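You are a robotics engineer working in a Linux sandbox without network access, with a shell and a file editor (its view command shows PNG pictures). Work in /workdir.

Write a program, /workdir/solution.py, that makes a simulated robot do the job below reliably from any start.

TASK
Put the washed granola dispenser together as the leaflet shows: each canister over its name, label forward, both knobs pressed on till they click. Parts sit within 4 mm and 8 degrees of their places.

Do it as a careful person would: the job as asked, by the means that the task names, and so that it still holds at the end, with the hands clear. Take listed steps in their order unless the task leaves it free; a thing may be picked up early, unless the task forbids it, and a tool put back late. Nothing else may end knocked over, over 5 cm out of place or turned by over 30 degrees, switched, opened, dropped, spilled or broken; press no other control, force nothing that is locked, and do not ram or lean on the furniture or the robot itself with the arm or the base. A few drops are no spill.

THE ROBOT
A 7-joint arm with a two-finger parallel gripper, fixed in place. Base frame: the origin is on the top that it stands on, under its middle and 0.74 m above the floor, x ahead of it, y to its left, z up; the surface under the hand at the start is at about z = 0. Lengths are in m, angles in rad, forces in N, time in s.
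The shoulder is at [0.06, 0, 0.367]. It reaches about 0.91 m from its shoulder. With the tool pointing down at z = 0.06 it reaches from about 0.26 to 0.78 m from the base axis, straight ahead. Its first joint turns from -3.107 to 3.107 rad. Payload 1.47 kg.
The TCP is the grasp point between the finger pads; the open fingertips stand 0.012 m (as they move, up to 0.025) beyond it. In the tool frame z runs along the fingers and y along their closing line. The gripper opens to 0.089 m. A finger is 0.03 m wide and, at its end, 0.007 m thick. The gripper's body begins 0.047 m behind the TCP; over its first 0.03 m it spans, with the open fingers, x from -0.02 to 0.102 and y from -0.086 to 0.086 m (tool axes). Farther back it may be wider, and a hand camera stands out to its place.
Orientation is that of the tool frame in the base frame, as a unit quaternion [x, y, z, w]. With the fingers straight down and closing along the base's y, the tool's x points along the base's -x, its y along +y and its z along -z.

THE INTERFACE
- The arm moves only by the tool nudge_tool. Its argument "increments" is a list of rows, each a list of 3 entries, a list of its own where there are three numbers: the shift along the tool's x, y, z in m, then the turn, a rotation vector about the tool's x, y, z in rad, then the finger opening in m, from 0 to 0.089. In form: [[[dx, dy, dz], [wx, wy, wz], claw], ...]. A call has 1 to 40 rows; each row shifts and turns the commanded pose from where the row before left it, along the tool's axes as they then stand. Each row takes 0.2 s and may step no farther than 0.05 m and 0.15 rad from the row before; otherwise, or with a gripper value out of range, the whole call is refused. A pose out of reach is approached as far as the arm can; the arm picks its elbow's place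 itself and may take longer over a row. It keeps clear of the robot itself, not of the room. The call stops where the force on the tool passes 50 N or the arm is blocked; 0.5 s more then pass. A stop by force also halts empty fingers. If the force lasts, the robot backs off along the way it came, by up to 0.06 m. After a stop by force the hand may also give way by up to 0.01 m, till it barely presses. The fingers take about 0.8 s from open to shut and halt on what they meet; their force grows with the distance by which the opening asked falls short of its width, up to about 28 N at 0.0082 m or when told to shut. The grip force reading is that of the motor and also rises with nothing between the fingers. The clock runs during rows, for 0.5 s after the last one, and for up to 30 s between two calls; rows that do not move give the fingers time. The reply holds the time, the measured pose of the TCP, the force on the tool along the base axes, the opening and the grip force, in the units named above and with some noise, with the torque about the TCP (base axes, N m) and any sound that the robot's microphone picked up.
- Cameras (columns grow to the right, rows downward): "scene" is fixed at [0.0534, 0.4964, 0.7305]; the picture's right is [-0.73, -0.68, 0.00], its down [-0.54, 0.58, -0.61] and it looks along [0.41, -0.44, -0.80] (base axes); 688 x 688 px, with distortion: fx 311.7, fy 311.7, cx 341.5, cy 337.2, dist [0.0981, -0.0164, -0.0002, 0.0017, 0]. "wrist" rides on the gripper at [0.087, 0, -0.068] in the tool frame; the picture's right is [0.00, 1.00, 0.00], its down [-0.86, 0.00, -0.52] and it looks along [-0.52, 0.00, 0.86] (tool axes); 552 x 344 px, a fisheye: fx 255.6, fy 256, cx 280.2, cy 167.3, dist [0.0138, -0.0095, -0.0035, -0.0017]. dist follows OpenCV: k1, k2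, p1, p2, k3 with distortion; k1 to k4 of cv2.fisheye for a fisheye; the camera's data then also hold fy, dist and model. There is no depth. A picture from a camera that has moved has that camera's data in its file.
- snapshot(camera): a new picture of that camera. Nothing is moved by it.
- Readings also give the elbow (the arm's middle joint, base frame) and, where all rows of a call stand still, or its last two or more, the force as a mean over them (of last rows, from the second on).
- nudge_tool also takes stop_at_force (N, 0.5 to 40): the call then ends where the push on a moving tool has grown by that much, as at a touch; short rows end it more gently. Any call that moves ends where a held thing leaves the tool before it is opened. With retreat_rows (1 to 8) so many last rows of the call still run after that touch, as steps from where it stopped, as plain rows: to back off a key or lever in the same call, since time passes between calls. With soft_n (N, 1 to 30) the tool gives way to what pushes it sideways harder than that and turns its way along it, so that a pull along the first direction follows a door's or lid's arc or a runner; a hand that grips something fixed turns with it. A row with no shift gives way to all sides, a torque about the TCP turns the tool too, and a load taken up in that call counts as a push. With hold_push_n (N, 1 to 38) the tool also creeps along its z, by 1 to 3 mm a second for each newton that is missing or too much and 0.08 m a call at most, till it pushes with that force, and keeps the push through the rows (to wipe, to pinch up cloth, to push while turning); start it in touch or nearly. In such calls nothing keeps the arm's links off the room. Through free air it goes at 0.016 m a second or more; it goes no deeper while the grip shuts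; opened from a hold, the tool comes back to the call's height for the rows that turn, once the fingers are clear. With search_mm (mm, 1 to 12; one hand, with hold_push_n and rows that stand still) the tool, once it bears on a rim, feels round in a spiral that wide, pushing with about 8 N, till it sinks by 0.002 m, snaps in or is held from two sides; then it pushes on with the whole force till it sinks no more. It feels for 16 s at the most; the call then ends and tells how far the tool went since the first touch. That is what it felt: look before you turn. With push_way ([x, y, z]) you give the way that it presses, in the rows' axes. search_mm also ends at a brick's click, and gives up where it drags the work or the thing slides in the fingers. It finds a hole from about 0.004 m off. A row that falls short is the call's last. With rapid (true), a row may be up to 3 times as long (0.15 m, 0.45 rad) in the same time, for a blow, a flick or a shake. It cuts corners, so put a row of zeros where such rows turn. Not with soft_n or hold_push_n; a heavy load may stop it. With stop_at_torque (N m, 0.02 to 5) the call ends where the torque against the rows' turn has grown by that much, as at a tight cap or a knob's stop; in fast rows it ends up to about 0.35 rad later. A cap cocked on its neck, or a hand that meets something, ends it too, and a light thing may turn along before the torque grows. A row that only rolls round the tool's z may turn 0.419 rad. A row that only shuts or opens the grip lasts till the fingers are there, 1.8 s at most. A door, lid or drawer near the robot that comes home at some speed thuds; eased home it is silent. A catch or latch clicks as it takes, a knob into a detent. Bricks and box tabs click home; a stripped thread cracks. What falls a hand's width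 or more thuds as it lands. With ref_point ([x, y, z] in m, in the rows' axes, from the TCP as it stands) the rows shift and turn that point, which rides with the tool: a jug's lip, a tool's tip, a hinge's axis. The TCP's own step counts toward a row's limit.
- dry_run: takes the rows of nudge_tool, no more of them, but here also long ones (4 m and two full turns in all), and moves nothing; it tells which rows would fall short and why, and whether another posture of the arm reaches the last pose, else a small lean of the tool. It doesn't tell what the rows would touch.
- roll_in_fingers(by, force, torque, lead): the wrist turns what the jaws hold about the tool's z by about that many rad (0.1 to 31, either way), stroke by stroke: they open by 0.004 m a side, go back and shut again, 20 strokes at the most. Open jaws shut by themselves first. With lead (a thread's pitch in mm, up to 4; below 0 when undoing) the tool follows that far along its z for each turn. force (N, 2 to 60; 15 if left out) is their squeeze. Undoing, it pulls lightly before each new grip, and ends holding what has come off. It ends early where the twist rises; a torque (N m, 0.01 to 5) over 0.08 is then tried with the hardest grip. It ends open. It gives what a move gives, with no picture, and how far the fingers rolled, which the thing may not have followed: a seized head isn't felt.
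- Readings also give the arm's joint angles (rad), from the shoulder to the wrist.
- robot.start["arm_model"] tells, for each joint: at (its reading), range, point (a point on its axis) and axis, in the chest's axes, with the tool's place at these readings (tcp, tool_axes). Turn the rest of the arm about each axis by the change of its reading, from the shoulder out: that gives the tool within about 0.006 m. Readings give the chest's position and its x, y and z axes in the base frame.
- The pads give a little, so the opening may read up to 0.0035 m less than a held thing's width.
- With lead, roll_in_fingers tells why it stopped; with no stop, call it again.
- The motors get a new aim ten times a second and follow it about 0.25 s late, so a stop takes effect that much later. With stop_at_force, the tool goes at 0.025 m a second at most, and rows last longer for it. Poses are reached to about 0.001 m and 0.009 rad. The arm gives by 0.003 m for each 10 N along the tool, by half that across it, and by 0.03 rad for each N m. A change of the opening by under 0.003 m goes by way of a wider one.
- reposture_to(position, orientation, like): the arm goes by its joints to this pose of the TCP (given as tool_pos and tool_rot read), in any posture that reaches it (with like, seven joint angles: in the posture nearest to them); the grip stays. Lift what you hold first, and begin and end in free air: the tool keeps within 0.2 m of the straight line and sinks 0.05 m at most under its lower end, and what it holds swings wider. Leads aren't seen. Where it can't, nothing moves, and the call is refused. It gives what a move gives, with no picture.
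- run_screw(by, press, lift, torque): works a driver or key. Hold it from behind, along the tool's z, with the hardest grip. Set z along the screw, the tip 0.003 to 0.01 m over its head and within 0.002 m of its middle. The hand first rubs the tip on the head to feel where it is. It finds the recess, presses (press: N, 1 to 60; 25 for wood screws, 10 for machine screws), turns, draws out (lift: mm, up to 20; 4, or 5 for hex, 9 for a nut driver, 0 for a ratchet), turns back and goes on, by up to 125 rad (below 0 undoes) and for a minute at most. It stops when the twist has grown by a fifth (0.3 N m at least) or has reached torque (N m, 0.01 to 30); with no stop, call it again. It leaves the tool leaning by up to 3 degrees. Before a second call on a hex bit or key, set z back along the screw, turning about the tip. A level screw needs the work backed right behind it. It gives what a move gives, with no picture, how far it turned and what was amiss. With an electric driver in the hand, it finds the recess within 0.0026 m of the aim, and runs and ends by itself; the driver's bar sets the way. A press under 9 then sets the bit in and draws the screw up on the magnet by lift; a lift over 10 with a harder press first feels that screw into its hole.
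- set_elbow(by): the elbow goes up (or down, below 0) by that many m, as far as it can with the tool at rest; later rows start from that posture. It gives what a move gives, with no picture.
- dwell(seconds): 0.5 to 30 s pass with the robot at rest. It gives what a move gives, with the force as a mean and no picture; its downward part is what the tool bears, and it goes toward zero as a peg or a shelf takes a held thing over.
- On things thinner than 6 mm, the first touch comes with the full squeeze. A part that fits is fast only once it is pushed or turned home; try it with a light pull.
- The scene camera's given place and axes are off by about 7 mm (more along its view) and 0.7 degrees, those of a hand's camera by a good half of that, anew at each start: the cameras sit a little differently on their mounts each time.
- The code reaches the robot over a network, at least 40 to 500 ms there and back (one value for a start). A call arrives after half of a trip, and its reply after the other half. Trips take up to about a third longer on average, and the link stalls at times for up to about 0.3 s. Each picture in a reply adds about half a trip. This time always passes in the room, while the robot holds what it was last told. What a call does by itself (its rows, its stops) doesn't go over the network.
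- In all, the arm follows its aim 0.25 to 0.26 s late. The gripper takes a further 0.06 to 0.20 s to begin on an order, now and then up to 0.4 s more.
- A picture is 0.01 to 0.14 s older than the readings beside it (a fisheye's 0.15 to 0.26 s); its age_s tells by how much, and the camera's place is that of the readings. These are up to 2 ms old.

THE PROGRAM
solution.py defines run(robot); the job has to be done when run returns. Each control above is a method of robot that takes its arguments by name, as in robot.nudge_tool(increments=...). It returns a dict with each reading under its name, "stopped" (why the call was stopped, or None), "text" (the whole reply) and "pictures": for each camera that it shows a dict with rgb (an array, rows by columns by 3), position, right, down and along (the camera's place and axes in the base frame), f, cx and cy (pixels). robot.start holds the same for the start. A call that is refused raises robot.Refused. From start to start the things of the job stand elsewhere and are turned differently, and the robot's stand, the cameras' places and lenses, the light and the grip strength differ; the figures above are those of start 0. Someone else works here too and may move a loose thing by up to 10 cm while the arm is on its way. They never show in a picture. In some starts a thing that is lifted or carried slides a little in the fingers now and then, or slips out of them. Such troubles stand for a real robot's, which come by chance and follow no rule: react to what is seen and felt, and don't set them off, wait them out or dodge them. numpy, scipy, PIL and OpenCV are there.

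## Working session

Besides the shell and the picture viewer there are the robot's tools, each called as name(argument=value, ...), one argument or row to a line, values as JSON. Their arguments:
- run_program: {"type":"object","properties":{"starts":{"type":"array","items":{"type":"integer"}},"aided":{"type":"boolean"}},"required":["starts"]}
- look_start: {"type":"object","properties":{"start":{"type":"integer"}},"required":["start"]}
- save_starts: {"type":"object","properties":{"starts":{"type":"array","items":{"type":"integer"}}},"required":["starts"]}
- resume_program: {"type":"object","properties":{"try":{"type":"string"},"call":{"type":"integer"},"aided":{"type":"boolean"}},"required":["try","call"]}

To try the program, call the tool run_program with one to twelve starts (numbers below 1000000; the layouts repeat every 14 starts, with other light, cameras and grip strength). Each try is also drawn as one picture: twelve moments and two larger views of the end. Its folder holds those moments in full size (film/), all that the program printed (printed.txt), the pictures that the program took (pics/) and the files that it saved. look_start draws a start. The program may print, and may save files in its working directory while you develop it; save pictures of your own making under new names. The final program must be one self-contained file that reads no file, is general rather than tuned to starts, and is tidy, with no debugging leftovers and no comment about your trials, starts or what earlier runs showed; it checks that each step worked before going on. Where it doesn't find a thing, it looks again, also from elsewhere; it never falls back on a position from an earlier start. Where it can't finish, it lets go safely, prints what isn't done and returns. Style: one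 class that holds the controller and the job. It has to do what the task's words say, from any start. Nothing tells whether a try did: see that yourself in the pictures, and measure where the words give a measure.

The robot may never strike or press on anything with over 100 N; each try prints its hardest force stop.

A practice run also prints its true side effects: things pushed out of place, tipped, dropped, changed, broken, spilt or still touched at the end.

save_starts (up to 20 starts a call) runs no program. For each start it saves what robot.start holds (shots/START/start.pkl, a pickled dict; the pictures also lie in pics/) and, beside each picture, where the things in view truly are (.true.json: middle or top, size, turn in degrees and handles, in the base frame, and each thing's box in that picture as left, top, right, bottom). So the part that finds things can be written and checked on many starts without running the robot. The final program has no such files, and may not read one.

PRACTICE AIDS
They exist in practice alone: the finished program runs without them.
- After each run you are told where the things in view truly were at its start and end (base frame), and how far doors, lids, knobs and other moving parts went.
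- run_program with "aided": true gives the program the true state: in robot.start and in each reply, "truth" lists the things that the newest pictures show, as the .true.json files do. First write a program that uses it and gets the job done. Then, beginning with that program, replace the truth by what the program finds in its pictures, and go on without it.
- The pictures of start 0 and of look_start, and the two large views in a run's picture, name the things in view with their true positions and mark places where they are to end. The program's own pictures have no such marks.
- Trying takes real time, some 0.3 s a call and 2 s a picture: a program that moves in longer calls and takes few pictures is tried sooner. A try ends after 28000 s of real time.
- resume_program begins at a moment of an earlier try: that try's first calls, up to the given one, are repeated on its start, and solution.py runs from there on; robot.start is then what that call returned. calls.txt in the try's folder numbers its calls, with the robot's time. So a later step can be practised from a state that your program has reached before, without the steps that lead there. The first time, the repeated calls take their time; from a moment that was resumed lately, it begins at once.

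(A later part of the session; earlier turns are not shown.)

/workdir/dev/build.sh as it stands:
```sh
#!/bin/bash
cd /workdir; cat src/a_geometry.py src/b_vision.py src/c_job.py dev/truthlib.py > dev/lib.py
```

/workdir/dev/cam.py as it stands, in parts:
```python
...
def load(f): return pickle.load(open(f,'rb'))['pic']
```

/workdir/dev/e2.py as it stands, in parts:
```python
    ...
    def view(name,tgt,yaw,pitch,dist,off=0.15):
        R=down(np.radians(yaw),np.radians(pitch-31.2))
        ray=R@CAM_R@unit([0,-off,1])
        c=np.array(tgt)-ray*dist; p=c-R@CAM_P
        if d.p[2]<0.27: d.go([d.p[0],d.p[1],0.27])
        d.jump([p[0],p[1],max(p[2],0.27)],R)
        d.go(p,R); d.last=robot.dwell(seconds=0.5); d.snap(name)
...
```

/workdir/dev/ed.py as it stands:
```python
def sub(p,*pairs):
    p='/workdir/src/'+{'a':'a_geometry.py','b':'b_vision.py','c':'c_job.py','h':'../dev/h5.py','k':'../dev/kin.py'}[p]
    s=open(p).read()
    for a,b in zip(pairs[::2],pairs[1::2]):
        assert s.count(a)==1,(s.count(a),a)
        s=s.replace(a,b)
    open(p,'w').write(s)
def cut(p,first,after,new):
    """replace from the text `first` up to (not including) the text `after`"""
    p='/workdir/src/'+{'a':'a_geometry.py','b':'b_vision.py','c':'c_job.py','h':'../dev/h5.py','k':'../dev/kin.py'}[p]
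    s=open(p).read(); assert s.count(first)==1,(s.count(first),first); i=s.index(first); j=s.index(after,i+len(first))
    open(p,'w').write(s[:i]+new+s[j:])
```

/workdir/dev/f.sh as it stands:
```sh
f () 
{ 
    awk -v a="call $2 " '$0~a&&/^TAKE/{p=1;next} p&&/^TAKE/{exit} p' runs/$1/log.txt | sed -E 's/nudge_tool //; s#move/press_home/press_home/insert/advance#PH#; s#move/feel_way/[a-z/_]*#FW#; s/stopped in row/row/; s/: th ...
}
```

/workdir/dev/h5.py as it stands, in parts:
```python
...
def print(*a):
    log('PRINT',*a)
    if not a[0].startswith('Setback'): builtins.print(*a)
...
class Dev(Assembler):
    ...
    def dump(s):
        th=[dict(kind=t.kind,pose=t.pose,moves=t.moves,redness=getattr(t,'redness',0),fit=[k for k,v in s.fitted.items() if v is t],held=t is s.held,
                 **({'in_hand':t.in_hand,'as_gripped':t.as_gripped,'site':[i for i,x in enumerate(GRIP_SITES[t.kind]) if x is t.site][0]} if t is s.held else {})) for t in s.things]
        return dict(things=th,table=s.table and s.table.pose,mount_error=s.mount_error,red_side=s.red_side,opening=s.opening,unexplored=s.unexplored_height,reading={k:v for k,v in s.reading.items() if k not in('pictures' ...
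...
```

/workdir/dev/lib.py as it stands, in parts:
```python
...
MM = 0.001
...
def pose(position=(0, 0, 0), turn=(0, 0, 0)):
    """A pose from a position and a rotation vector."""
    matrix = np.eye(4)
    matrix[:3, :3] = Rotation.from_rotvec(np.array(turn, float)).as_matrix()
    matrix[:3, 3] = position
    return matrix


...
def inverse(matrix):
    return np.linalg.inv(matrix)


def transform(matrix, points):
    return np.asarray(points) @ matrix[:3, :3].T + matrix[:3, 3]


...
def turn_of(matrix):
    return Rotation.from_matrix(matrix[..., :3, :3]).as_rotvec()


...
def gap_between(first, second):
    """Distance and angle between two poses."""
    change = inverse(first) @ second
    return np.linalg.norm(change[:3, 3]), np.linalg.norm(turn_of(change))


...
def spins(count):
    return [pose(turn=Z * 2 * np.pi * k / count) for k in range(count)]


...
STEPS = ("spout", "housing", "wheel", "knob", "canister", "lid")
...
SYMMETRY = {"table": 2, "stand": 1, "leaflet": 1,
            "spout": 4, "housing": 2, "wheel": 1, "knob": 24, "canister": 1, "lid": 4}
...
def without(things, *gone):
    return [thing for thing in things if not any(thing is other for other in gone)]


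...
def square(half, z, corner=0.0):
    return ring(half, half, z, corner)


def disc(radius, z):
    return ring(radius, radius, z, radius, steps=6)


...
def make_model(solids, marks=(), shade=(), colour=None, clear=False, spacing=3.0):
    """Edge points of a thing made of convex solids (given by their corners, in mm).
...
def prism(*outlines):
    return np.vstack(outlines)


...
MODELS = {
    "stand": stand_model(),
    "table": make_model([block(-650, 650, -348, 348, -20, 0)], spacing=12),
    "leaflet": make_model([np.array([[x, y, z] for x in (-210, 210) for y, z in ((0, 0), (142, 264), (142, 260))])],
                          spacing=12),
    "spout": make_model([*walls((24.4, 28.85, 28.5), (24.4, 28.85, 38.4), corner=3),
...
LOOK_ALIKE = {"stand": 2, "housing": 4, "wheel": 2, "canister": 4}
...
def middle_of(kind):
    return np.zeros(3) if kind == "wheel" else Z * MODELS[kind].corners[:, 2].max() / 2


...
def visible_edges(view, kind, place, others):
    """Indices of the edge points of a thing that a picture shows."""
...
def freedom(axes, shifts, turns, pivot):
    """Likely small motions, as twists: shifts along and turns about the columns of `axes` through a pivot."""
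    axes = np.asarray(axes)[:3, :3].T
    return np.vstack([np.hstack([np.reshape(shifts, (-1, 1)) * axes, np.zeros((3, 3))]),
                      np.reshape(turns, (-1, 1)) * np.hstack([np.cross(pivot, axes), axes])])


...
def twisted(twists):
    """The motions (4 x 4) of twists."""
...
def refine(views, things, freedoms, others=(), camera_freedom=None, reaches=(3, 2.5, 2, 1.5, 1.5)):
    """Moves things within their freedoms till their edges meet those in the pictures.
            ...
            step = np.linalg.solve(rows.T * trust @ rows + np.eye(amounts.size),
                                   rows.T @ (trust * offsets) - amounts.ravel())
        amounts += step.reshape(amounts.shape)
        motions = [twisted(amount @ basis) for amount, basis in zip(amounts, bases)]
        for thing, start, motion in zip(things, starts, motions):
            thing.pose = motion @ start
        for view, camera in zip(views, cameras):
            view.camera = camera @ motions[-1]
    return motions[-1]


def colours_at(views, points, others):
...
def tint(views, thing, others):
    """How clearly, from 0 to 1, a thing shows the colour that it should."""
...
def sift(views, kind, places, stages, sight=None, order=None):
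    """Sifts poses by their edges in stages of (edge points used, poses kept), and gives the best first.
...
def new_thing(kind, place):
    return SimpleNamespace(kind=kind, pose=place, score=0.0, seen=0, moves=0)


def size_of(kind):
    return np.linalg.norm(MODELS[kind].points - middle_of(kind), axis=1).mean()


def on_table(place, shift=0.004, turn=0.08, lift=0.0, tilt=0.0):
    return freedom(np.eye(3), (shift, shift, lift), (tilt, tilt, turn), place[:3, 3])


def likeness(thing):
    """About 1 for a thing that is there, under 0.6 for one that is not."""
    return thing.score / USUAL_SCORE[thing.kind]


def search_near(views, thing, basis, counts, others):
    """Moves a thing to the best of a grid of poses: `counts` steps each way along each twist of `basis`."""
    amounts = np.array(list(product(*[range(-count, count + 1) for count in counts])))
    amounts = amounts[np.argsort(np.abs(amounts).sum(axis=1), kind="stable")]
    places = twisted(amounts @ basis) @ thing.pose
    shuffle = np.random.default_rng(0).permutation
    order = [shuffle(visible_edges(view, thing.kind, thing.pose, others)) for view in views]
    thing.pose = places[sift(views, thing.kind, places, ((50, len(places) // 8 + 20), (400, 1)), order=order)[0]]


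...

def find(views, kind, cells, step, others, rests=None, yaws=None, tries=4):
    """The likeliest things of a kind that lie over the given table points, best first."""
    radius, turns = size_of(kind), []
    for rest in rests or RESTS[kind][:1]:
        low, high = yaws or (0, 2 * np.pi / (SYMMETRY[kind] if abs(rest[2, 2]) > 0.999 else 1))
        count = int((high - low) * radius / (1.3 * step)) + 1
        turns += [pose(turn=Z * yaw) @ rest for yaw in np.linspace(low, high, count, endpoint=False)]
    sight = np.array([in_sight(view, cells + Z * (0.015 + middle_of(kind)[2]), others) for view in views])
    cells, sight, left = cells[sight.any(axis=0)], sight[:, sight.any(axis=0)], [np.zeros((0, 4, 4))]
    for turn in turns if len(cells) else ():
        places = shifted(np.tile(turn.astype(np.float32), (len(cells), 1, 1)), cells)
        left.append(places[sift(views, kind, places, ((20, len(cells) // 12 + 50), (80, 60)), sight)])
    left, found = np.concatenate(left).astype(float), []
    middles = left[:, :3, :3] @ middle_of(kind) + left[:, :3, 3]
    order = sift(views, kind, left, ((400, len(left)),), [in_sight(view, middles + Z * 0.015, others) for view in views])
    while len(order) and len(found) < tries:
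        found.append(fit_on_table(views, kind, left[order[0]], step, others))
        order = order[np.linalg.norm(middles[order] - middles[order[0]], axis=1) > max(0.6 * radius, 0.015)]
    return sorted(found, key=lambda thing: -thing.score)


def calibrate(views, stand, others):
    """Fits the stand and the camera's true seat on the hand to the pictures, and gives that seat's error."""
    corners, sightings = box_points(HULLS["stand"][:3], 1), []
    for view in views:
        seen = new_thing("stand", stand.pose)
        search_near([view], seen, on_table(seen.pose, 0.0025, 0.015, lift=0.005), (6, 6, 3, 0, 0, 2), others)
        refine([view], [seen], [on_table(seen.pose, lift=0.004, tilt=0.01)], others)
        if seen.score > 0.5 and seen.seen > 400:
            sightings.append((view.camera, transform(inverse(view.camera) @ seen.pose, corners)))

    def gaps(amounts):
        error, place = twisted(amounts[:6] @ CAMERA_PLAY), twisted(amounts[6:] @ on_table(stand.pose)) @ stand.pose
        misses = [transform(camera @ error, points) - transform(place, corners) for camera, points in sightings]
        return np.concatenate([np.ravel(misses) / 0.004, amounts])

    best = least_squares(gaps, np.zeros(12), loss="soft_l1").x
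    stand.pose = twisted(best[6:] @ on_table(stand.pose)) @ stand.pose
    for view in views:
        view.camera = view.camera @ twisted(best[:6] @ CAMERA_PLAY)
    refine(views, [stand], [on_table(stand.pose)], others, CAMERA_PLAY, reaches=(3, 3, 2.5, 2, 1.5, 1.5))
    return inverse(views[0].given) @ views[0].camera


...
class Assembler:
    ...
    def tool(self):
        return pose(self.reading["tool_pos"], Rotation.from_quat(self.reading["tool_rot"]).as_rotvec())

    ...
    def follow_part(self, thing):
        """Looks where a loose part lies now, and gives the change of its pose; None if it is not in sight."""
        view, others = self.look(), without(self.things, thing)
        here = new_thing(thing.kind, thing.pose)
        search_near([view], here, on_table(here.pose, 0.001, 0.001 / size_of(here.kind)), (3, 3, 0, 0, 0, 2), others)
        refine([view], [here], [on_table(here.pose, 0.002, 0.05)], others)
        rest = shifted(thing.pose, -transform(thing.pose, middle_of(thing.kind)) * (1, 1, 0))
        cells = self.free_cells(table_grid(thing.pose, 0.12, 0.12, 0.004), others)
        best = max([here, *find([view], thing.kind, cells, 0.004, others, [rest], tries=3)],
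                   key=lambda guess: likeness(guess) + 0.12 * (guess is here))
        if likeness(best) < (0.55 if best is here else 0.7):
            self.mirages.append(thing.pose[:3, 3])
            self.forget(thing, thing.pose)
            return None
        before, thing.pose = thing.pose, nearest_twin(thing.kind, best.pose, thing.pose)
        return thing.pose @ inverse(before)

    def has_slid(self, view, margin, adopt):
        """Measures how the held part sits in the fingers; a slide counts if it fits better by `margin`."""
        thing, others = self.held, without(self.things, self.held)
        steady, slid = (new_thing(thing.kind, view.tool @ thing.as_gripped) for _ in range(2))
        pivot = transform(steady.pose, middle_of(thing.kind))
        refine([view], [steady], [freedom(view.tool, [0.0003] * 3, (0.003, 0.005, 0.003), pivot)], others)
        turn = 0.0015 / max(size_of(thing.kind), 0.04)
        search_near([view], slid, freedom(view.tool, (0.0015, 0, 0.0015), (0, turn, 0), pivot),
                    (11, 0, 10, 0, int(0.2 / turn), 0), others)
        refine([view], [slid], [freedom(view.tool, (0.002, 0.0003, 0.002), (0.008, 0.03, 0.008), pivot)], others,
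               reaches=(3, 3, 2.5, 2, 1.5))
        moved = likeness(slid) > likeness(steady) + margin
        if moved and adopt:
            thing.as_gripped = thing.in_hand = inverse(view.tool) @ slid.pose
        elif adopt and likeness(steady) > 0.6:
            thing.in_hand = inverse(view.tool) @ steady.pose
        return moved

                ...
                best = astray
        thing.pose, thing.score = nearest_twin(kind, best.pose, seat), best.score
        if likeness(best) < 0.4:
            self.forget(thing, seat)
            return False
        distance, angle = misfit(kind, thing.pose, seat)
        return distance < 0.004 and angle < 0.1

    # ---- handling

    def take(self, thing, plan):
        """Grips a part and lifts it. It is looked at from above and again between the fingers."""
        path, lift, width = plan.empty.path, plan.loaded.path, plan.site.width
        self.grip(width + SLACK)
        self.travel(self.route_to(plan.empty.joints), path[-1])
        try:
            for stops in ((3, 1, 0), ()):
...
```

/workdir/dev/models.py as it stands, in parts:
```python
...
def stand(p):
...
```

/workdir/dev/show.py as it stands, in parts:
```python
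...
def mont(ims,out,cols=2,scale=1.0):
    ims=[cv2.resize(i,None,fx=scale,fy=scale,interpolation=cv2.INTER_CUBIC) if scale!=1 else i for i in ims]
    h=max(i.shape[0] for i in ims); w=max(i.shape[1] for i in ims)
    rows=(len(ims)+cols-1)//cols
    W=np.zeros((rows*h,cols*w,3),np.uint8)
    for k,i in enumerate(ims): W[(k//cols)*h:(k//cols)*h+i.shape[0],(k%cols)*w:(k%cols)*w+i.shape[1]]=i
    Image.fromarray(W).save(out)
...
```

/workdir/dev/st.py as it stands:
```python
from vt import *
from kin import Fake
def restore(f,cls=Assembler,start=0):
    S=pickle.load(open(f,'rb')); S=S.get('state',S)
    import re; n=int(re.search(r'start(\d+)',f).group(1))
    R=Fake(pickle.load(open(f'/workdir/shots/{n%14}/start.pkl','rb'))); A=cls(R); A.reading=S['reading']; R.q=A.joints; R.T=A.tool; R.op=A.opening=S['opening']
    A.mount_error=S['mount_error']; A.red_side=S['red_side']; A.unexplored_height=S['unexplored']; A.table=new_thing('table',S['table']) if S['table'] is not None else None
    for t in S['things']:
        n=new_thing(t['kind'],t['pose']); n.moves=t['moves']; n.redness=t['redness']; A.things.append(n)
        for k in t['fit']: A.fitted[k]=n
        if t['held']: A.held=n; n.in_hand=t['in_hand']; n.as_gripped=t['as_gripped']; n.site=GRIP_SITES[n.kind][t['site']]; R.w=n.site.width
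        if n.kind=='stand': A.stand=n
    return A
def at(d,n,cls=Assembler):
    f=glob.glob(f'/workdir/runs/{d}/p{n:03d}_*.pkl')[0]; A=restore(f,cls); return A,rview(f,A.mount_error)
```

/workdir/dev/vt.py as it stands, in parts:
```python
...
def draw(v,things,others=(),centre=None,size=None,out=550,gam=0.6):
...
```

View /workdir/v/a.png

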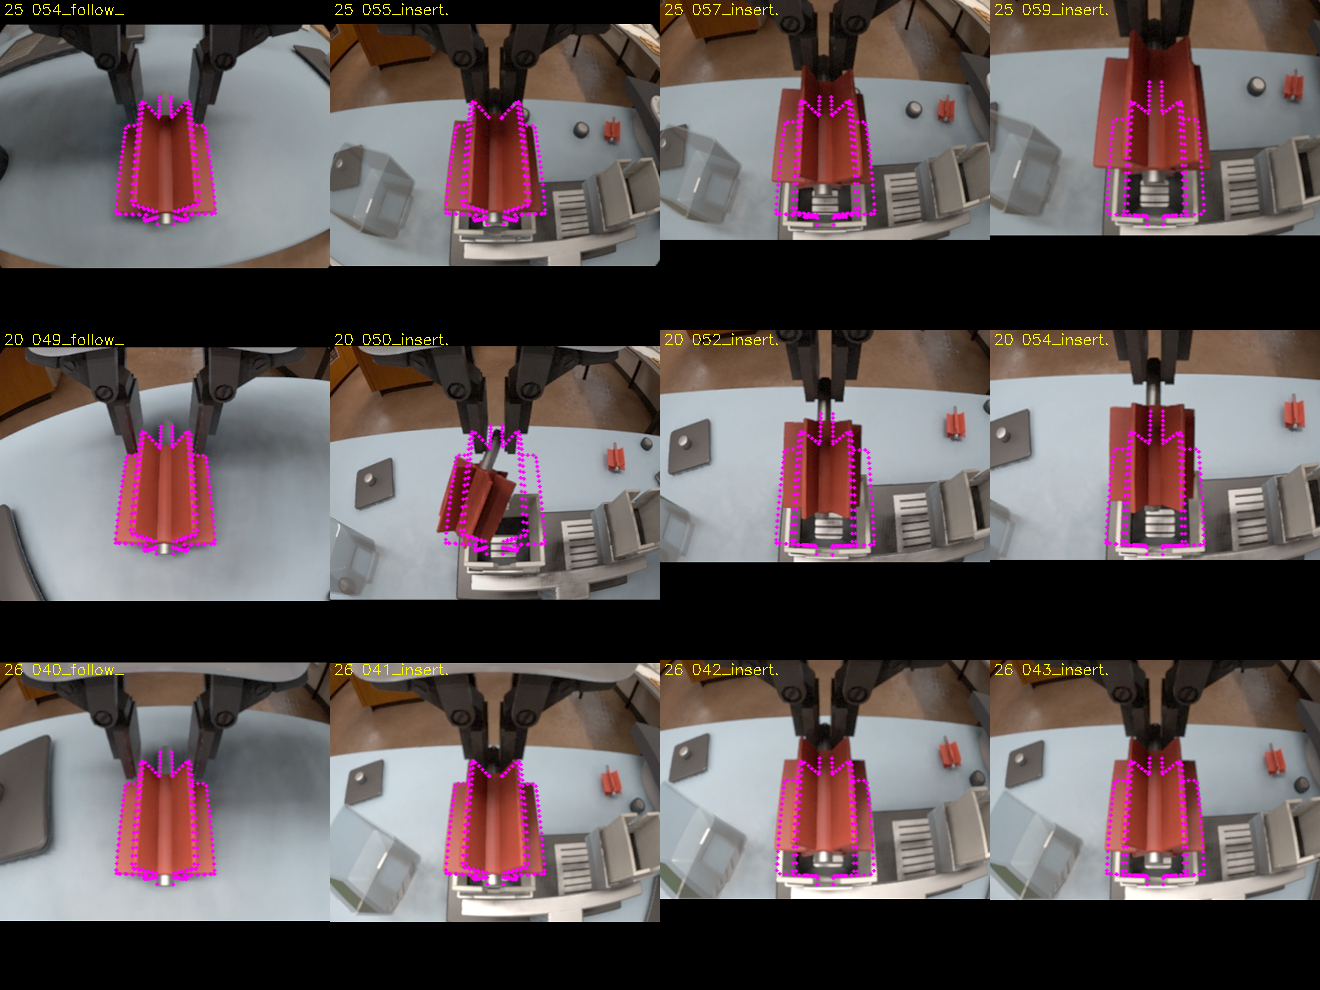

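```bash
cd /workdir; cat > dev/u1.py <<'EOF'
from st import *
import collections
KIND={'black spout':'spout','wheel housing':'housing','paddle wheel':'wheel','ribbed knob':'knob','granola canister':'canister','muesli canister':'canister','canister lid':'lid'}
CENTRE=dict(spout=[0,0,.019],housing=[0,0,.025],wheel=[0,-.01,0],knob=[0,0,.0105],canister=[0,0,.0675],lid=[0,0,.0155])
def err(kind,P,v):
    c=transform(P,CENTRE[kind]); T=[t for t in v.rec['truth'] if KIND.get(t['name'])==kind]
    if not T: return np.full(3,np.nan)
    t=min(T,key=lambda t:np.linalg.norm(t['centre']-c)); return 1000*(c-t['centre'])@v.tool[:3,:3]
if __name__=='__main__':
  rows=[]
  for d in sorted(glob.glob('/workdir/runs/01[45]_*')):
    last=None; ref=None
    for f in sorted(glob.glob(d+'/p*.pkl')):
        r=pickle.load(open(f,'rb')); held=[t for t in r['state']['things'] if t['held']]
        if not held: last=None; continue
        if last is None:
            last=held[0]['as_gripped']; t=held[0]
            v=SimpleNamespace(rec=r,tool=r['tool']); e=-err(t['kind'],r['tool']@last,v)
            rows.append((t['kind'],d[-11:],f.split('/')[-1][1:4],e,t['site']))
  pickle.dump(rows,open('first.pkl','wb'))
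  for k in STEPS:
    R=[r for r in rows if r[0]==k]; print(k,len(R),'moved:',[(r[1][-2:],r[2],np.round(r[3],0).tolist()) for r in R if np.linalg.norm(r[3])>2.2])
EOF
cd dev; python u1.py; cd ..; grep -h " slid " runs/01[45]*/log.txt | wc -l; grep -l . runs/015_start20/*.txt; head -c 1500 runs/015_start20/printed.txt
```

```text
spout 21 moved: [('19', '027', [1.0, -2.0, 2.0])]
housing 21 moved: [('25', '040', [2.0, -0.0, 2.0])]
wheel 19 moved: [('20', '050', [-8.0, 11.0, 26.0])]
knob 29 moved: [('15', '059', [-3.0, 0.0, 2.0]), ('25', '102', [2.0, -0.0, -1.0]), ('25', '261', [2.0, 0.0, 2.0])]
canister 18 moved: [('20', '091', [3.0, 1.0, 10.0])]
lid 16 moved: []
464
runs/015_start20/calls.txt
runs/015_start20/calls2.txt
runs/015_start20/log.txt
runs/015_start20/printed.txt
Not done: left knob, right knob, left canister, right canister, left lid, right lid.
```

```bash
cd /workdir/dev; python - <<'EOF'
from st import *
r=pickle.load(open(glob.glob('../runs/015_start25/p055*')[0],'rb'))
print([t for t in r['truth'] if 'wheel' in t['name']][:3])
EOF
cd ..; for k in spout housing wheel knob canister lid; do echo -n "$k: "; cat runs/01[45]*/log.txt | awk -v k=$k '/^TAKE/{kind=$2; n=0} / slid / && kind==k {n++; if(n==1){match($0,/like \[\([0-9.]+/); printf "%s ", substr($0,RSTART+7,RLENGTH-7)}}' | tr ' ' '\n' | sort -n | tr '\n' ' '; echo; done
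for k in spout housing wheel knob canister lid; do echo -n "seated $k: "; cat runs/01[45]*/log.txt | grep "seated $k" | sed -E 's/.* like ([0-9.]+).*/\1/' | sort -n | awk '{printf "%.2f ",$1}'; echo; done
```

```text
[{'name': 'wheel housing', 'centre': [0.328, 0.17, 0.15], 'size': [0.058, 0.058, 0.05], 'yaw': -180.0, 'tilt': 0, 'foot_top_z': [0.125, 0.175]}, {'name': 'paddle wheel', 'centre': [0.195, -0.021, 0.02], 'size': [0.044, 0.039, 0.079], 'yaw': -28.0, 'tilt': 90, 'foot_top_z': [0.0, 0.039]}, {'name': 'wheel housing', 'centre': [0.473, 0.17, 0.15], 'size': [0.058, 0.058, 0.05], 'yaw': 180.0, 'tilt': 0, 'foot_top_z': [0.125, 0.175]}]
spout: 0.57 0.61 0.68 0.8 0.85 0.86 0.88 0.89 0.92 0.92 0.92 0.92 0.95 0.95 0.96 0.96 0.97 0.98 0.99 0.99 1.01 
housing: 0.51 0.92 0.98 1.0 1.04 1.07 1.09 1.1 1.1 1.11 1.12 1.12 1.13 1.13 1.13 1.14 1.14 1.16 1.19 1.2 1.21 
wheel: 0.31 0.39 0.56 0.72 0.73 0.78 0.82 0.84 0.88 0.89 0.89 0.9 0.9 0.92 0.94 0.95 0.95 0.98 0.99 
knob: 0.59 0.6 0.64 0.73 0.79 0.85 0.86 0.86 0.87 0.88 0.88 0.89 0.91 0.91 0.93 0.93 0.93 0.97 0.97 0.97 0.99 1.0 1.0 1.01 1.03 1.04 1.06 1.08 1.08 
canister: 0.56 0.74 0.84 0.89 0.92 0.97 0.99 1.0 1.02 1.02 1.02 1.03 1.06 1.08 1.09 1.11 1.12 1.15 
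lid: 0.7 0.81 0.89 0.89 0.89 0.91 0.92 0.93 0.93 0.94 0.94 0.98 0.98 1.01 1.03 1.06 
seated spout: 0.84 0.85 0.90 0.90 0.92 0.92 0.93 0.94 0.94 0.95 0.95 0.96 0.99 0.99 1.00 1.01 1.01 1.03 1.06 1.09 
seated housing: 0.96 0.98 0.99 1.01 1.01 1.02 1.04 1.05 1.05 1.05 1.06 1.06 1.07 1.07 1.07 1.07 1.07 1.07 1.08 1.08 1.08 1.08 1.09 1.09 1.09 1.10 1.10 1.10 1.10 1.11 1.11 1.11 1.12 1.12 1.12 1.12 1.12 1.13 1.13 1.14 1.14 1.14 1.15 1.15 1.15 1.15 1.15 1.16 1.16 1.18 1.20 1.20 1.20 
seated wheel: 0.63 0.64 0.83 0.90 0.93 0.94 0.94 0.97 0.97 0.98 0.98 0.99 0.99 1.00 1.00 1.02 1.03 1.03 1.03 
seated knob: 0.88 0.94 0.95 0.98 0.99 1.02 1.04 1.05 1.07 1.07 1.07 1.09 1.10 1.13 
seated canister: 1.00 1.04 1.04 1.05 1.05 1.06 1.07 1.10 1.10 1.11 1.12 1.14 1.15 1.21 
seated lid: 0.96 0.96 0.99 1.01 1.01 1.02 1.03 1.04 1.04 1.06 1.06 1.07 1.09 
```

```bash
cd /workdir; source dev/f.sh; f 015_start19 379 12; f 015_start19 422 12; cd dev; python - <<'EOF'
from st import *
for d in sorted(glob.glob('../runs/01[45]*')):
    fs=sorted(glob.glob(d+'/p*.pkl')); out={}
    for f in fs[-14:]:
        for t in pickle.load(open(f,'rb'))['truth']:
            if t['name'] in('ribbed knob','paddle wheel','dispenser stand') and t['centre'][2]>0.07: out[t['name'],tuple(np.round(t['centre'],2))]=t
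    S=[t for t in out.values() if 'stand' in t['name']][0]; P=pose(S['centre'],Z*np.radians(S['yaw']))
    print(d[-2:],[(t['name'][7:9],np.round(1000*transform(inverse(P),t['centre'])+(0,0,1000*S['centre'][2])).astype(int).tolist(),int((t['yaw']-S['yaw']+90)%180-90),t['tilt']) for t in out.values() if t is not S])
EOF
```

```text
   p059_follow_part follow knob 0.275 err [-0.4  0.6 -0.5] yaw -4.1 tilt 0/0 like [(1.16, 72), (0.64, 72), (0.16, 86), (0.0, 27)] 
   p060_follow_part follow knob 0.241 err [-0.1  0.6 -0.5] yaw -1.0 tilt 0/0 like [(1.07, 74), (0.54, 74), (0.16, 92), (0.15, 90)] 
   gripped 0.034
   REFUSED 401 reposture_to it found no way there; nothing moved
   p061_insert slid False True err [-0.4 -0.3 -0.5] yaw 1.6 tilt 90/90 like [(1.0, 59), (1.01, 59)] 
   p062_insert slid False False err [-0.3 -0.3 -0.4] yaw 2.0 tilt 90/90 like [(0.99, 59), (1.06, 73)] 
   STOP 413 40 4 PH t 681.2 [0.4717, -0.1067, 0.1603] F [0.0, 2.8, 0.0] op 0.0338 27.8 None ['heard: snap']
   STOP 414 6 4 PH t 682.7 [0.4718, -0.1066, 0.1602] F [-0.1, 0.9, 0.6] op 0.0338 28.2 row 4
   press knob True left -1.534 clicked True
   p064_inspect seated housing True misfit 0.743 0.602 err [ 1.1 -0.6 -0.5] yaw -0.5 tilt 0/0 like 0.962 2
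   p064_inspect seated knob True misfit 1.038 0.431 err [ 0.3 -1.1  0.5] yaw -0.1 tilt 90/90 like 0.99 2
   p065_follow_part follow knob 0.41 err [-0.4  0.5 -0.5] yaw -3.3 tilt 0/0 like [(1.08, 90), (1.08, 90), (0.25, 92), (0.27, 90)] 
   p066_follow_part follow knob 0.958 err [ 0.5  0.6 -0.5] yaw -2.8 tilt 0/0 like [(0.99, 94), (0.84, 94), (0.32, 94), (0.2, 94)] 
   gripped 0.036
   p067_insert slid True True err [-1.5 -0.1  2.2] yaw 0.9 tilt 89/90 like [(0.89, 72), (0.99, 71)] 
   p068_insert slid False False err [-1.9  0.3  1.5] yaw 5.0 tilt 90/91 like [(0.93, 71), (0.94, 71)] 
   STOP 456 40 4 PH t 745.4 [0.3262, -0.1037, 0.1562] F [0.6, 1.6, -1.0] op 0.0355 27.6 None ['heard: snap']
   STOP 457 4 4 PH t 746.8 [0.3263, -0.1041, 0.156] F [0.0, 0.4, -1.2] op 0.0355 28.3 row 4
   press knob True left -2.19 clicked True
   p070_inspect seated housing True misfit 0.641 0.505 err [ 0.8 -0.1 -0.2] yaw 0.5 tilt 0/0 like 1.076 2
   p070_inspect seated knob True misfit 0.836 0.306 err [-0.2 -0.1 -0.3] yaw -2.7 tilt 90/90 like 1.041 2
14 [('wh', [-72, -11, 150], 0, 90), ('wh', [71, -11, 150], 0, 90), ('kn', [-72, -46, 150], 0, 90), ('kn', [71, -46, 150], 0, 90)]
16 [('wh', [-72, -11, 150], 0, 90), ('wh', [71, -12, 150], 0, 90), ('kn', [-72, -46, 150], 0, 90), ('kn', [72, -47, 150], 0, 90)]
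15 [('wh', [-74, -11, 150], 0, 90), ('wh', [71, -11, 150], 0, 90), ('kn', [-74, -47, 150], 0, 90), ('kn', [71, -47, 150], 0, 90)]
19 [('wh', [-72, -12, 150], 0, 90), ('wh', [73, -11, 150], 1, 90), ('kn', [-72, -47, 150], 0, 90), ('kn', [74, -46, 150], 9, 90)]
20 [('wh', [-73, -12, 150], 0, 90), ('wh', [75, -6, 147], -90, 12), ('kn', [74, -71, 149], 0, 90), ('kn', [75, -99, 149], -1, 91), ('kn', [72, -102, 148], -1, 90), ('kn', [71, -100, 149], -1, 91)]
21 [('wh', [-73, -12, 150], 0, 90), ('wh', [72, -11, 150], 0, 90), ('kn', [-73, -47, 150], 0, 90), ('kn', [72, -46, 150], 0, 90)]
22 [('wh', [-73, -11, 150], 0, 90), ('wh', [71, -11, 150], 0, 90), ('kn', [-73, -46, 150], 0, 90), ('kn', [71, -47, 150], 0, 90)]
23 [('wh', [-73, -11, 150], 0, 90), ('wh', [72, -11, 150], 0, 90), ('kn', [-73, -46, 150], 0, 90), ('kn', [73, -46, 150], 0, 90)]
25 [('wh', [-71, -13, 150], 1, 90), ('wh', [76, 3, 146], -16, 13), ('kn', [74, -99, 152], 13, 81), ('kn', [74, -68, 151], -2, 92), ('kn', [75, -69, 151], -1, 91)]
26 [('wh', [73, -22, 229], 0, 91), ('wh', [74, -12, 201], 0, 90), ('wh', [72, -12, 150], 0, 90)]
```

```bash
cd /workdir/dev; python - <<'EOF'
from st import *
for n in (67,68,69,70,71,80,95):
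    f=glob.glob('../runs/015_start19/p%03d*'%n)[0]
    print(n,[(t['centre'],t['size'],t['yaw'],t['tilt'],t['foot_top_z']) for t in pickle.load(open(f,'rb'))['truth'] if 'knob' in t['name'] and t['centre'][0]<0.4])
ims=[]
for n in (68,69,70):
    A,v=at('015_start19',n); ims.append(draw(v,[],centre=np.array([0.326,-0.125,0.15]),size=0.11,out=400))
mont(ims,'../v/a.png',3,1)
EOF
```

```text
67 [([0.326, -0.066, 0.149], [0.036, 0.036, 0.021], 177.0, 90, [0.13, 0.168])]
68 [([0.326, -0.103, 0.152], [0.036, 0.036, 0.021], -168.0, 91, [0.133, 0.171])]
69 [([0.326, -0.125, 0.15], [0.036, 0.036, 0.021], -177.0, 90, [0.132, 0.168])]
70 [([0.326, -0.125, 0.15], [0.036, 0.036, 0.021], -177.0, 90, [0.132, 0.168])]
71 [([0.326, -0.125, 0.15], [0.036, 0.036, 0.021], -177.0, 90, [0.132, 0.168])]
80 [([0.326, -0.125, 0.15], [0.036, 0.036, 0.021], -169.0, 90, [0.132, 0.168])]
95 [([0.326, -0.125, 0.15], [0.036, 0.036, 0.021], -171.0, 90, [0.132, 0.168])]
```

View /workdir/v/a.png

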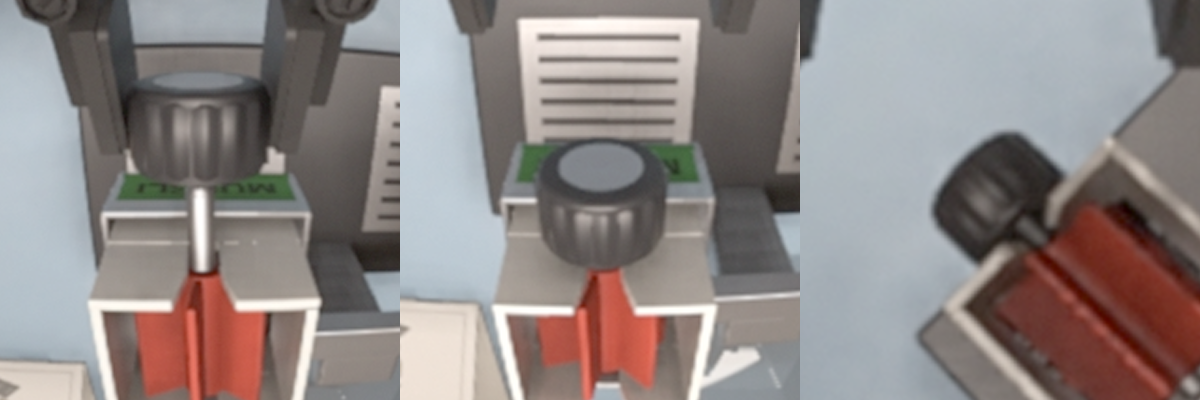

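```bash
cd /workdir; rm -rf src_v2; cp -r src src_v2; cd dev; python - <<'EOF'
from ed import *
cut('b','def search_near(','def find(views', '''def fit_near(views, kind, starts, steps, counts, play, others, tries=1):
    """The best fit from a grid of poses round each start: `counts` times each twist of `steps`, both ways.

    The likeliest few poses are refined within the freedom `play`."""
    amounts = np.array(list(product(*[range(-count, count + 1) for count in counts])))
    amounts = amounts[np.argsort(np.abs(amounts).sum(axis=1), kind="stable")]
    motions, shuffle, fits = twisted(amounts @ steps), np.random.default_rng(0).permutation, []
    for start in starts:
        order = [shuffle(visible_edges(view, kind, start, others)) for view in views]
        ranked = sift(views, kind, motions @ start, ((50, len(motions) // 8 + 20), (400, 300)), order=order)
        for _ in range(tries):
            if len(ranked):
                fits.append(new_thing(kind, motions[ranked[0]] @ start))
                refine(views, fits[-1:], [play], others)
                ranked = ranked[np.abs(amounts[ranked] - amounts[ranked[0]]).max(axis=1) > 2]
    return max(fits, key=likeness)


def rolls_of(kind, place):
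    """The poses in which a part may be when its axis is at a pose: a wheel's vanes may stand at any turn."""
    return [place @ pose(turn=Y * np.radians(roll)) for roll in ((0, -12, 12, -24, 24) if kind == "wheel" else (0,))]


def fit_on_table(views, kind, place, step, others):
    """Fits a thing from a rough pose, in each of the turns in which it looks nearly the same."""
    loose = 0.0 if abs(place[2, 2]) > 0.999 else 1.0
    play, variants = on_table(place, lift=0.001 * loose, tilt=0.03 * loose), []
    rough = fit_near(views, kind, [place], on_table(place, step / 3, step / 3 / size_of(kind)),
                     (3, 3, 0, 0, 0, 0 if kind == "knob" and not loose else 3), 0 * play, others)
    for spin in spins(LOOK_ALIKE.get(kind, 1))[:LOOK_ALIKE.get(kind, 1) // SYMMETRY[kind] or 1]:
        thing = new_thing(kind, rough.pose @ spin)
        refine(views, [thing], [play], others, reaches=(2.5, 2, 1.5))
        if MODELS[kind].colour:
            thing.score *= 0.5 + 0.5 * tint(views, thing, others)
        variants.append(thing)
    return max(variants, key=lambda thing: thing.score)


''')
sub('b','''        seen = new_thing("stand", stand.pose)
        search_near([view], seen, on_table(seen.pose, 0.0025, 0.015, lift=0.005), (6, 6, 3, 0, 0, 2), others)
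        refine([view], [seen], [on_table(seen.pose, lift=0.004, tilt=0.01)], others)
''','''        seen = fit_near([view], "stand", [stand.pose], on_table(stand.pose, 0.0025, 0.015, lift=0.005),
                        (6, 6, 3, 0, 0, 2), on_table(stand.pose, lift=0.004, tilt=0.01), others)
''',
'''                refine(views, fits[-1:], [play], others)
''','''                refine(views, fits[-1:], [play], others, reaches=(3, 2.5, 2, 1.5, 1.5) if play.any() else ())
''','''    return motions[-1]

''','''    return twisted(amounts[-1] @ bases[-1])

''')
sub('c','''        here = new_thing(thing.kind, thing.pose)
        search_near([view], here, on_table(here.pose, 0.001, 0.001 / size_of(here.kind)), (3, 3, 0, 0, 0, 2), others)
        refine([view], [here], [on_table(here.pose, 0.002, 0.05)], others)
''','''        here = fit_near([view], thing.kind, [thing.pose], on_table(thing.pose, 0.001, 0.001 / size_of(thing.kind)),
                        (3, 3, 0, 0, 0, 2), on_table(thing.pose, 0.002, 0.05), others)
''')
cut('c','    def has_slid(','    # ---- handling','''    def fits_in_hand(self, view):
        """Two fits of the held part to a picture: where it was last measured, and where it may have slid to."""
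        kind, others, place = self.held.kind, without(self.things, self.held), view.tool @ self.held.as_gripped
        pivot, closing, rolls = transform(place, middle_of(kind)), view.tool[:3, 1], float(kind == "wheel")
        along = place[:3, 1] if rolls else view.tool[:3, 0]
        axes, turn = np.column_stack([along, closing, np.cross(along, closing)]), 0.0015 / max(size_of(kind), 0.04)
        steps = freedom(axes, (0.0015, 0, 0.0015), (0.07, turn, 0), pivot)
        steady = fit_near([view], kind, rolls_of(kind, place), steps, (0, 0, 0, int(rolls), 0, 0),
                          freedom(axes, [0.0003] * 3, (0.003 + 0.05 * rolls, 0.005, 0.003), pivot), others)
        slid = fit_near([view], kind, rolls_of(kind, place), steps, (11, 0, 11, int(rolls), int(0.25 / turn), 0),
                        freedom(axes, (0.002, 0.0003, 0.002), (0.008 + 0.05 * rolls, 0.03, 0.008), pivot), others, tries=4)
        for fit in (steady, slid) if rolls else ():
            fit.pose = fit.pose @ pose(turn=Y * turn_of(inverse(fit.pose) @ place)[1])
        return steady, slid

    def has_slid(self, view, margin, adopt):
        steady, slid = self.fits_in_hand(view)
        return False

    def is_seated(self, thing, side, views):
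        pass

''')
EOF
bash build.sh; cat > u2.py <<'EOF'
from u1 import *
import multiprocessing as mp
rows=pickle.load(open('first.pkl','rb'))
def job(r):
    kind,d,n,e,site=r; A,v=at('01'+('4' if d[-2:] in('14','16') else '5')+d[-8:],int(n))
    rng=np.random.default_rng(int(n)); out=[]; g=A.held.as_gripped
    for k in range(3):
        c=transform(g,middle_of(kind))
        P=np.eye(4) if k==0 else pose(c+np.array([rng.uniform(-6,6),0,rng.uniform(-12,3)])*MM,Y*rng.uniform(-0.12,0.12))@pose(-c)
        A.held.as_gripped=P@g; t0=time.time(); a,b=A.fits_in_hand(v)
        out.append((likeness(a),np.linalg.norm(err(kind,a.pose,v)),likeness(b),np.linalg.norm(err(kind,b.pose,v)),np.degrees(gap_between(b.pose,v.tool@g)[1]),time.time()-t0))
    return kind,d[-2:],n,np.array(out)
if __name__=='__main__':
    K=sys.argv[1:] or STEPS
    R=mp.Pool(2).map(job,[r for r in rows if r[0] in K]); pickle.dump(R,open('u2.pkl','wb'))
    for k in K:
        Q=[r for r in R if r[0]==k]; M=np.array([r[3] for r in Q])
        print(k,'steady',np.sort(M[:,0,0])[:7],'err',np.percentile(M[:,0,1],[50,90]),'slid like',np.percentile(M[:,:,2],[0,5,50]),'err',np.percentile(M[:,:,3],[50,90,97]),'ang',np.percentile(M[:,:,4],[50,90]),'false steady',np.sort(M[:,1:,0][M[:,1:,1]>3])[-4:],'t',M[:,:,5].mean().round(1))
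        for r in Q:
            if r[3][:,3].max()>2.5 or r[3][0,2]>r[3][0,0]+0.1: print('   ',r[1],r[2],r[3][0,:5],r[3][1,2:4],r[3][2,2:4])
EOF
time python u2.py
```

```text
spout steady [0.57 0.61 0.68 0.8  0.85 0.86 0.88] err [0.86 1.74] slid like [0.77 0.84 0.93] err [0.73 1.23 9.93] ang [0.3  1.78] false steady [0.69 0.71 0.71 0.73] t 0.2
    16 017 [0.68 0.85 0.91 1.1  0.57] [0.89 0.88] [0.92 1.18]
    19 027 [ 0.61  1.95  0.9  13.44  2.09] [0.87 8.04] [0.84 5.91]
    20 032 [0.85 1.96 0.95 0.51 2.02] [0.95 0.52] [0.95 0.48]
    21 023 [ 0.8   1.05  0.83 10.13  8.62] [0.87 0.25] [0.87 0.24]
    22 023 [0.86 0.87 0.85 1.09 0.58] [0.77 9.9 ] [0.85 0.99]
    25 017 [0.57 1.74 0.85 0.57 0.14] [0.85 0.58] [0.85 0.56]
housing steady [0.51 0.92 0.98 1.   1.04 1.07 1.09] err [0.97 1.62] slid like [0.89 0.95 1.13] err [0.99 1.36 1.57] ang [0.33 0.77] false steady [0.56 0.57 0.62 0.68] t 0.2
    22 035 [1.   1.85 1.06 1.35 0.51] [0.89 3.31] [1.08 1.48]
    25 040 [0.51 2.91 0.96 1.15 1.76] [1.   1.11] [0.96 1.14]
wheel steady [0.4  0.63 0.69 0.73 0.75 0.78 0.85] err [0.78 1.39] slid like [0.62 0.74 0.9 ] err [ 0.89  4.84 26.52] ang [0.34 2.37] false steady [0.76 0.77 0.8  0.86] t 1.1
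    20 050 [ 0.4  29.35  0.63 23.71  2.63] [ 0.74 32.51] [ 0.62 32.82]
    20 062 [0.92 1.81 0.92 1.81 0.42] [0.77 1.77] [0.76 7.22]
    25 055 [0.69 0.81 0.89 0.93 2.36] [0.9  0.95] [0.87 0.89]
    26 041 [ 0.63  0.35  0.77 11.12  0.64] [0.75 3.26] [ 0.77 12.23]
knob steady [0.6  0.73 0.79 0.85 0.86 0.86 0.87] err [0.93 1.59] slid like [0.81 0.91 1.02] err [1.57 2.28 2.79] ang [1.14 3.83] false steady [0.61 0.65 0.65 0.8 ] t 0.1
    16 077 [0.95 0.21 1.06 1.59 0.57] [1.07 1.82] [1.06 1.61]
    15 059 [0.73 3.08 1.   2.   0.3 ] [0.95 1.22] [1.   1.93]
    19 067 [0.89 0.66 0.98 2.66 0.84] [0.97 2.4 ] [0.98 3.09]
    20 099 [0.87 0.76 0.97 2.9  3.84] [0.98 1.47] [0.97 2.21]
    20 202 [0.93 0.9  1.08 2.2  2.54] [1.09 2.18] [1.07 1.93]
    21 068 [0.93 1.05 1.06 1.81 0.73] [1.06 1.87] [1.06 2.22]
    22 053 [0.86 1.44 0.99 1.73 2.72] [0.98 1.47] [0.91 1.41]
    23 059 [0.79 1.34 0.97 2.13 0.22] [1.   2.25] [1.02 2.18]
    25 073 [0.85 1.03 1.05 1.09 0.09] [1.04 1.07] [1.04 1.17]
    25 174 [0.86 0.32 1.01 0.95 0.65] [0.96 2.26] [0.96 1.36]
    25 261 [0.6  1.67 1.04 2.91 4.36] [1.04 2.71] [0.97 2.03]
    25 295 [0.91 1.57 1.02 0.76 1.14] [0.9  0.58] [1.01 0.61]
canister steady [0.56 0.74 0.84 0.89 0.92 0.97 0.99] err [0.8 1.3] slid like [0.91 0.91 1.06] err [0.8  1.33 1.76] ang [0.56 0.83] false steady [0.68 0.76 0.8  0.87] t 0.4
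    14 065 [1.03 0.48 1.17 0.92 0.65] [1.18 0.97] [1.17 0.9 ]
    15 071 [0.84 1.06 0.96 0.78 0.64] [0.98 0.72] [0.97 0.71]
    20 091 [ 0.56 10.21  1.11  0.82  3.37] [1.11 0.8 ] [1.11 0.8 ]
    22 071 [0.74 1.1  1.   0.81 0.36] [0.97 0.76] [0.91 1.15]
lid steady [0.7  0.81 0.89 0.89 0.89 0.91 0.92] err [1.1  1.48] slid like [0.76 0.83 1.  ] err [0.92 3.73 3.91] ang [0.48 1.39] false steady [0.64 0.65 0.72 0.74] t 0.2
    14 083 [0.93 1.1  1.1  3.68 0.48] [1.07 1.42] [1.1  1.54]
    16 105 [0.89 1.09 1.07 2.27 0.52] [1.07 2.27] [1.07 2.28]
    15 075 [0.89 1.09 1.05 3.94 1.18] [1.1 1.8] [1.05 4.05]
    15 091 [0.94 0.74 1.01 3.87 0.45] [1.01 3.85] [1.01 3.83]
    22 083 [0.94 1.39 0.99 0.84 5.16] [0.98 2.87] [0.98 0.87]
real	1m13.764s
user	2m15.617s
sys	0m3.307s
```

```bash
cd /workdir/dev; cat > u3.py <<'EOF'
from u1 import *
ims=[]
for a in sys.argv[3:]:
    d,n=a.split(':'); A,v=at(('014' if d in('14','16') else '015')+'_start'+d if '_' not in d else d,int(n)); fits=A.fits_in_hand(v)
    c=transform(fits[0].pose,middle_of(A.held.kind))
    for T in ([],fits[:1],fits[1:]):
        im=draw(v,T,centre=c,size=float(sys.argv[1]),out=220); cv2.putText(im,a+(' %.2f'%likeness(T[0]) if T else ''),(3,14),0,0.5,(255,255,0),1); ims.append(im)
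mont(ims,'../v/a.png',int(sys.argv[2]),1)
EOF
python u3.py 0.11 6 19:27 21:23 25:17 16:17 26:41 25:55 15:75 19:67
```

```text
(no output)
```

View /workdir/v/a.png

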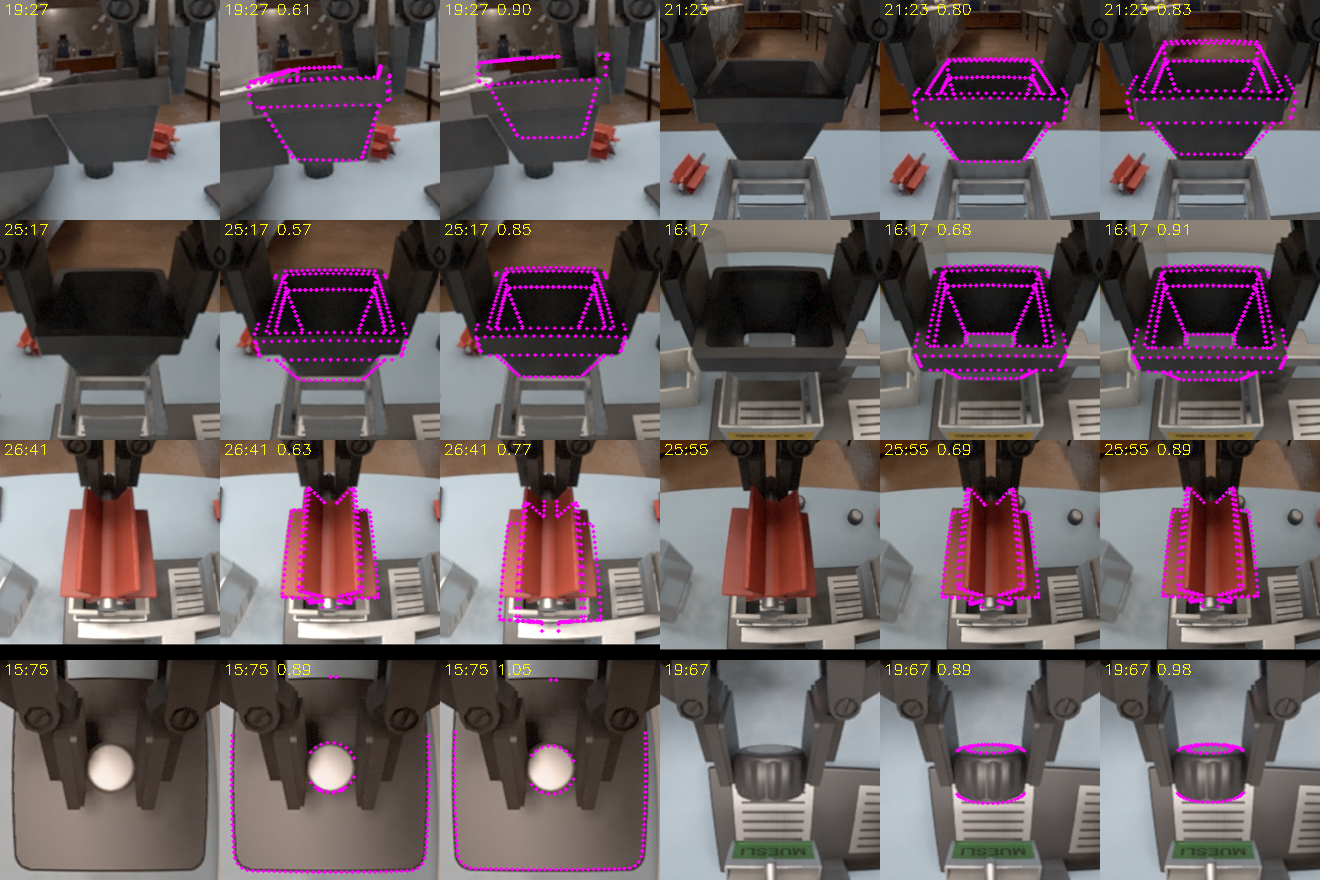

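```bash
cd /workdir/dev; cat > u4.py <<'EOF'
from u1 import *
from scipy.optimize import minimize
rows=pickle.load(open('first.pkl','rb')); kind=sys.argv[1]
D=[]
for r in rows:
    if r[0]==kind and np.linalg.norm(r[3])<2 and not (kind=='knob' and int(r[2])>100):
        d=r[1]; run='01'+('4' if d[-2:] in('14','16') else '5')+d[-8:]; A,v=at(run,int(r[2])); D.append((v,v.tool@A.held.as_gripped,'hand'))
        A,v2=at(run,int(r[2])-1); t=min([t for t in A.loose() if t.kind==kind],key=lambda t:np.linalg.norm((t.pose-v2.tool)[:3,3])); D.append((v2,t.pose,'table'))
def model(p):
    if kind=='lid': return make_model([prism(square(p[0], p[1], p[2]), square(p[0], p[3], p[2])), prism(square(48.4, 0, 6.8), square(48.4, p[1], 6.8)), prism(disc(p[4], p[3]), disc(p[4], p[5]))],colour=("dark", square(32, 8)))
    return make_model([prism(disc(p[0], p[1]), *[disc(p[0]-p[2] + p[2] * np.cos(b), p[3]-p[2] + p[2] * np.sin(b)) for b in np.linspace(0, np.pi / 2, 5)])],[(disc(p[4], p[3]+0.2), Z)], colour=("dark", disc(14, 10)), spacing=2.5)
p=np.array({'lid':[52.85,7.5,8.8,10.4,11.1,30.4],'knob':[17.45,0.5,3,21.6,11.2]}[kind])
def score(p,show=False):
    lib.MODELS[kind]=model(p); out=[]
    for v,P,w in D:
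        t=new_thing(kind,P); refine([v],[t],[freedom(v.tool,[0.0002]*3,[0.003]*3,P[:3,3]) if w=='hand' else on_table(P,0.001,0.02)],reaches=(3,2,1.5)); out.append(likeness(t))
    out=np.array(out)
    if show: print(p,out[::2].mean().round(3),out[1::2].mean().round(3),flush=True)
    return out.mean()
best=score(p,True)
for step in (0.6,0.6,0.3):
    for i in range(len(p)):
        for s in (1,-1):
            while True:
                q=p.copy(); q[i]+=s*step; f=score(q)
                if f>best+0.001: p,best=q,f
                else: break
    score(p,True)
EOF
(python u4.py lid > o0.txt &  python u4.py knob > o1.txt; wait); cat o0.txt o1.txt
```

```text
[52.85  7.5   8.8  10.4  11.1  30.4 ] 0.906 0.908
[52.85  7.5   8.8  10.4  11.7  30.4 ] 0.927 0.963
[52.85  8.1   8.8  10.4  11.7  30.4 ] 0.931 0.963
[52.85  7.8   8.5  10.4  12.   30.7 ] 0.932 0.98
[17.45  0.5   3.   21.6  11.2 ] 0.888 1.043
[17.45  1.1   3.   21.6  11.2 ] 0.9 1.055
[17.45  1.1   3.   21.6  11.2 ] 0.9 1.055
[17.45  1.1   3.   21.6  11.2 ] 0.9 1.055
```

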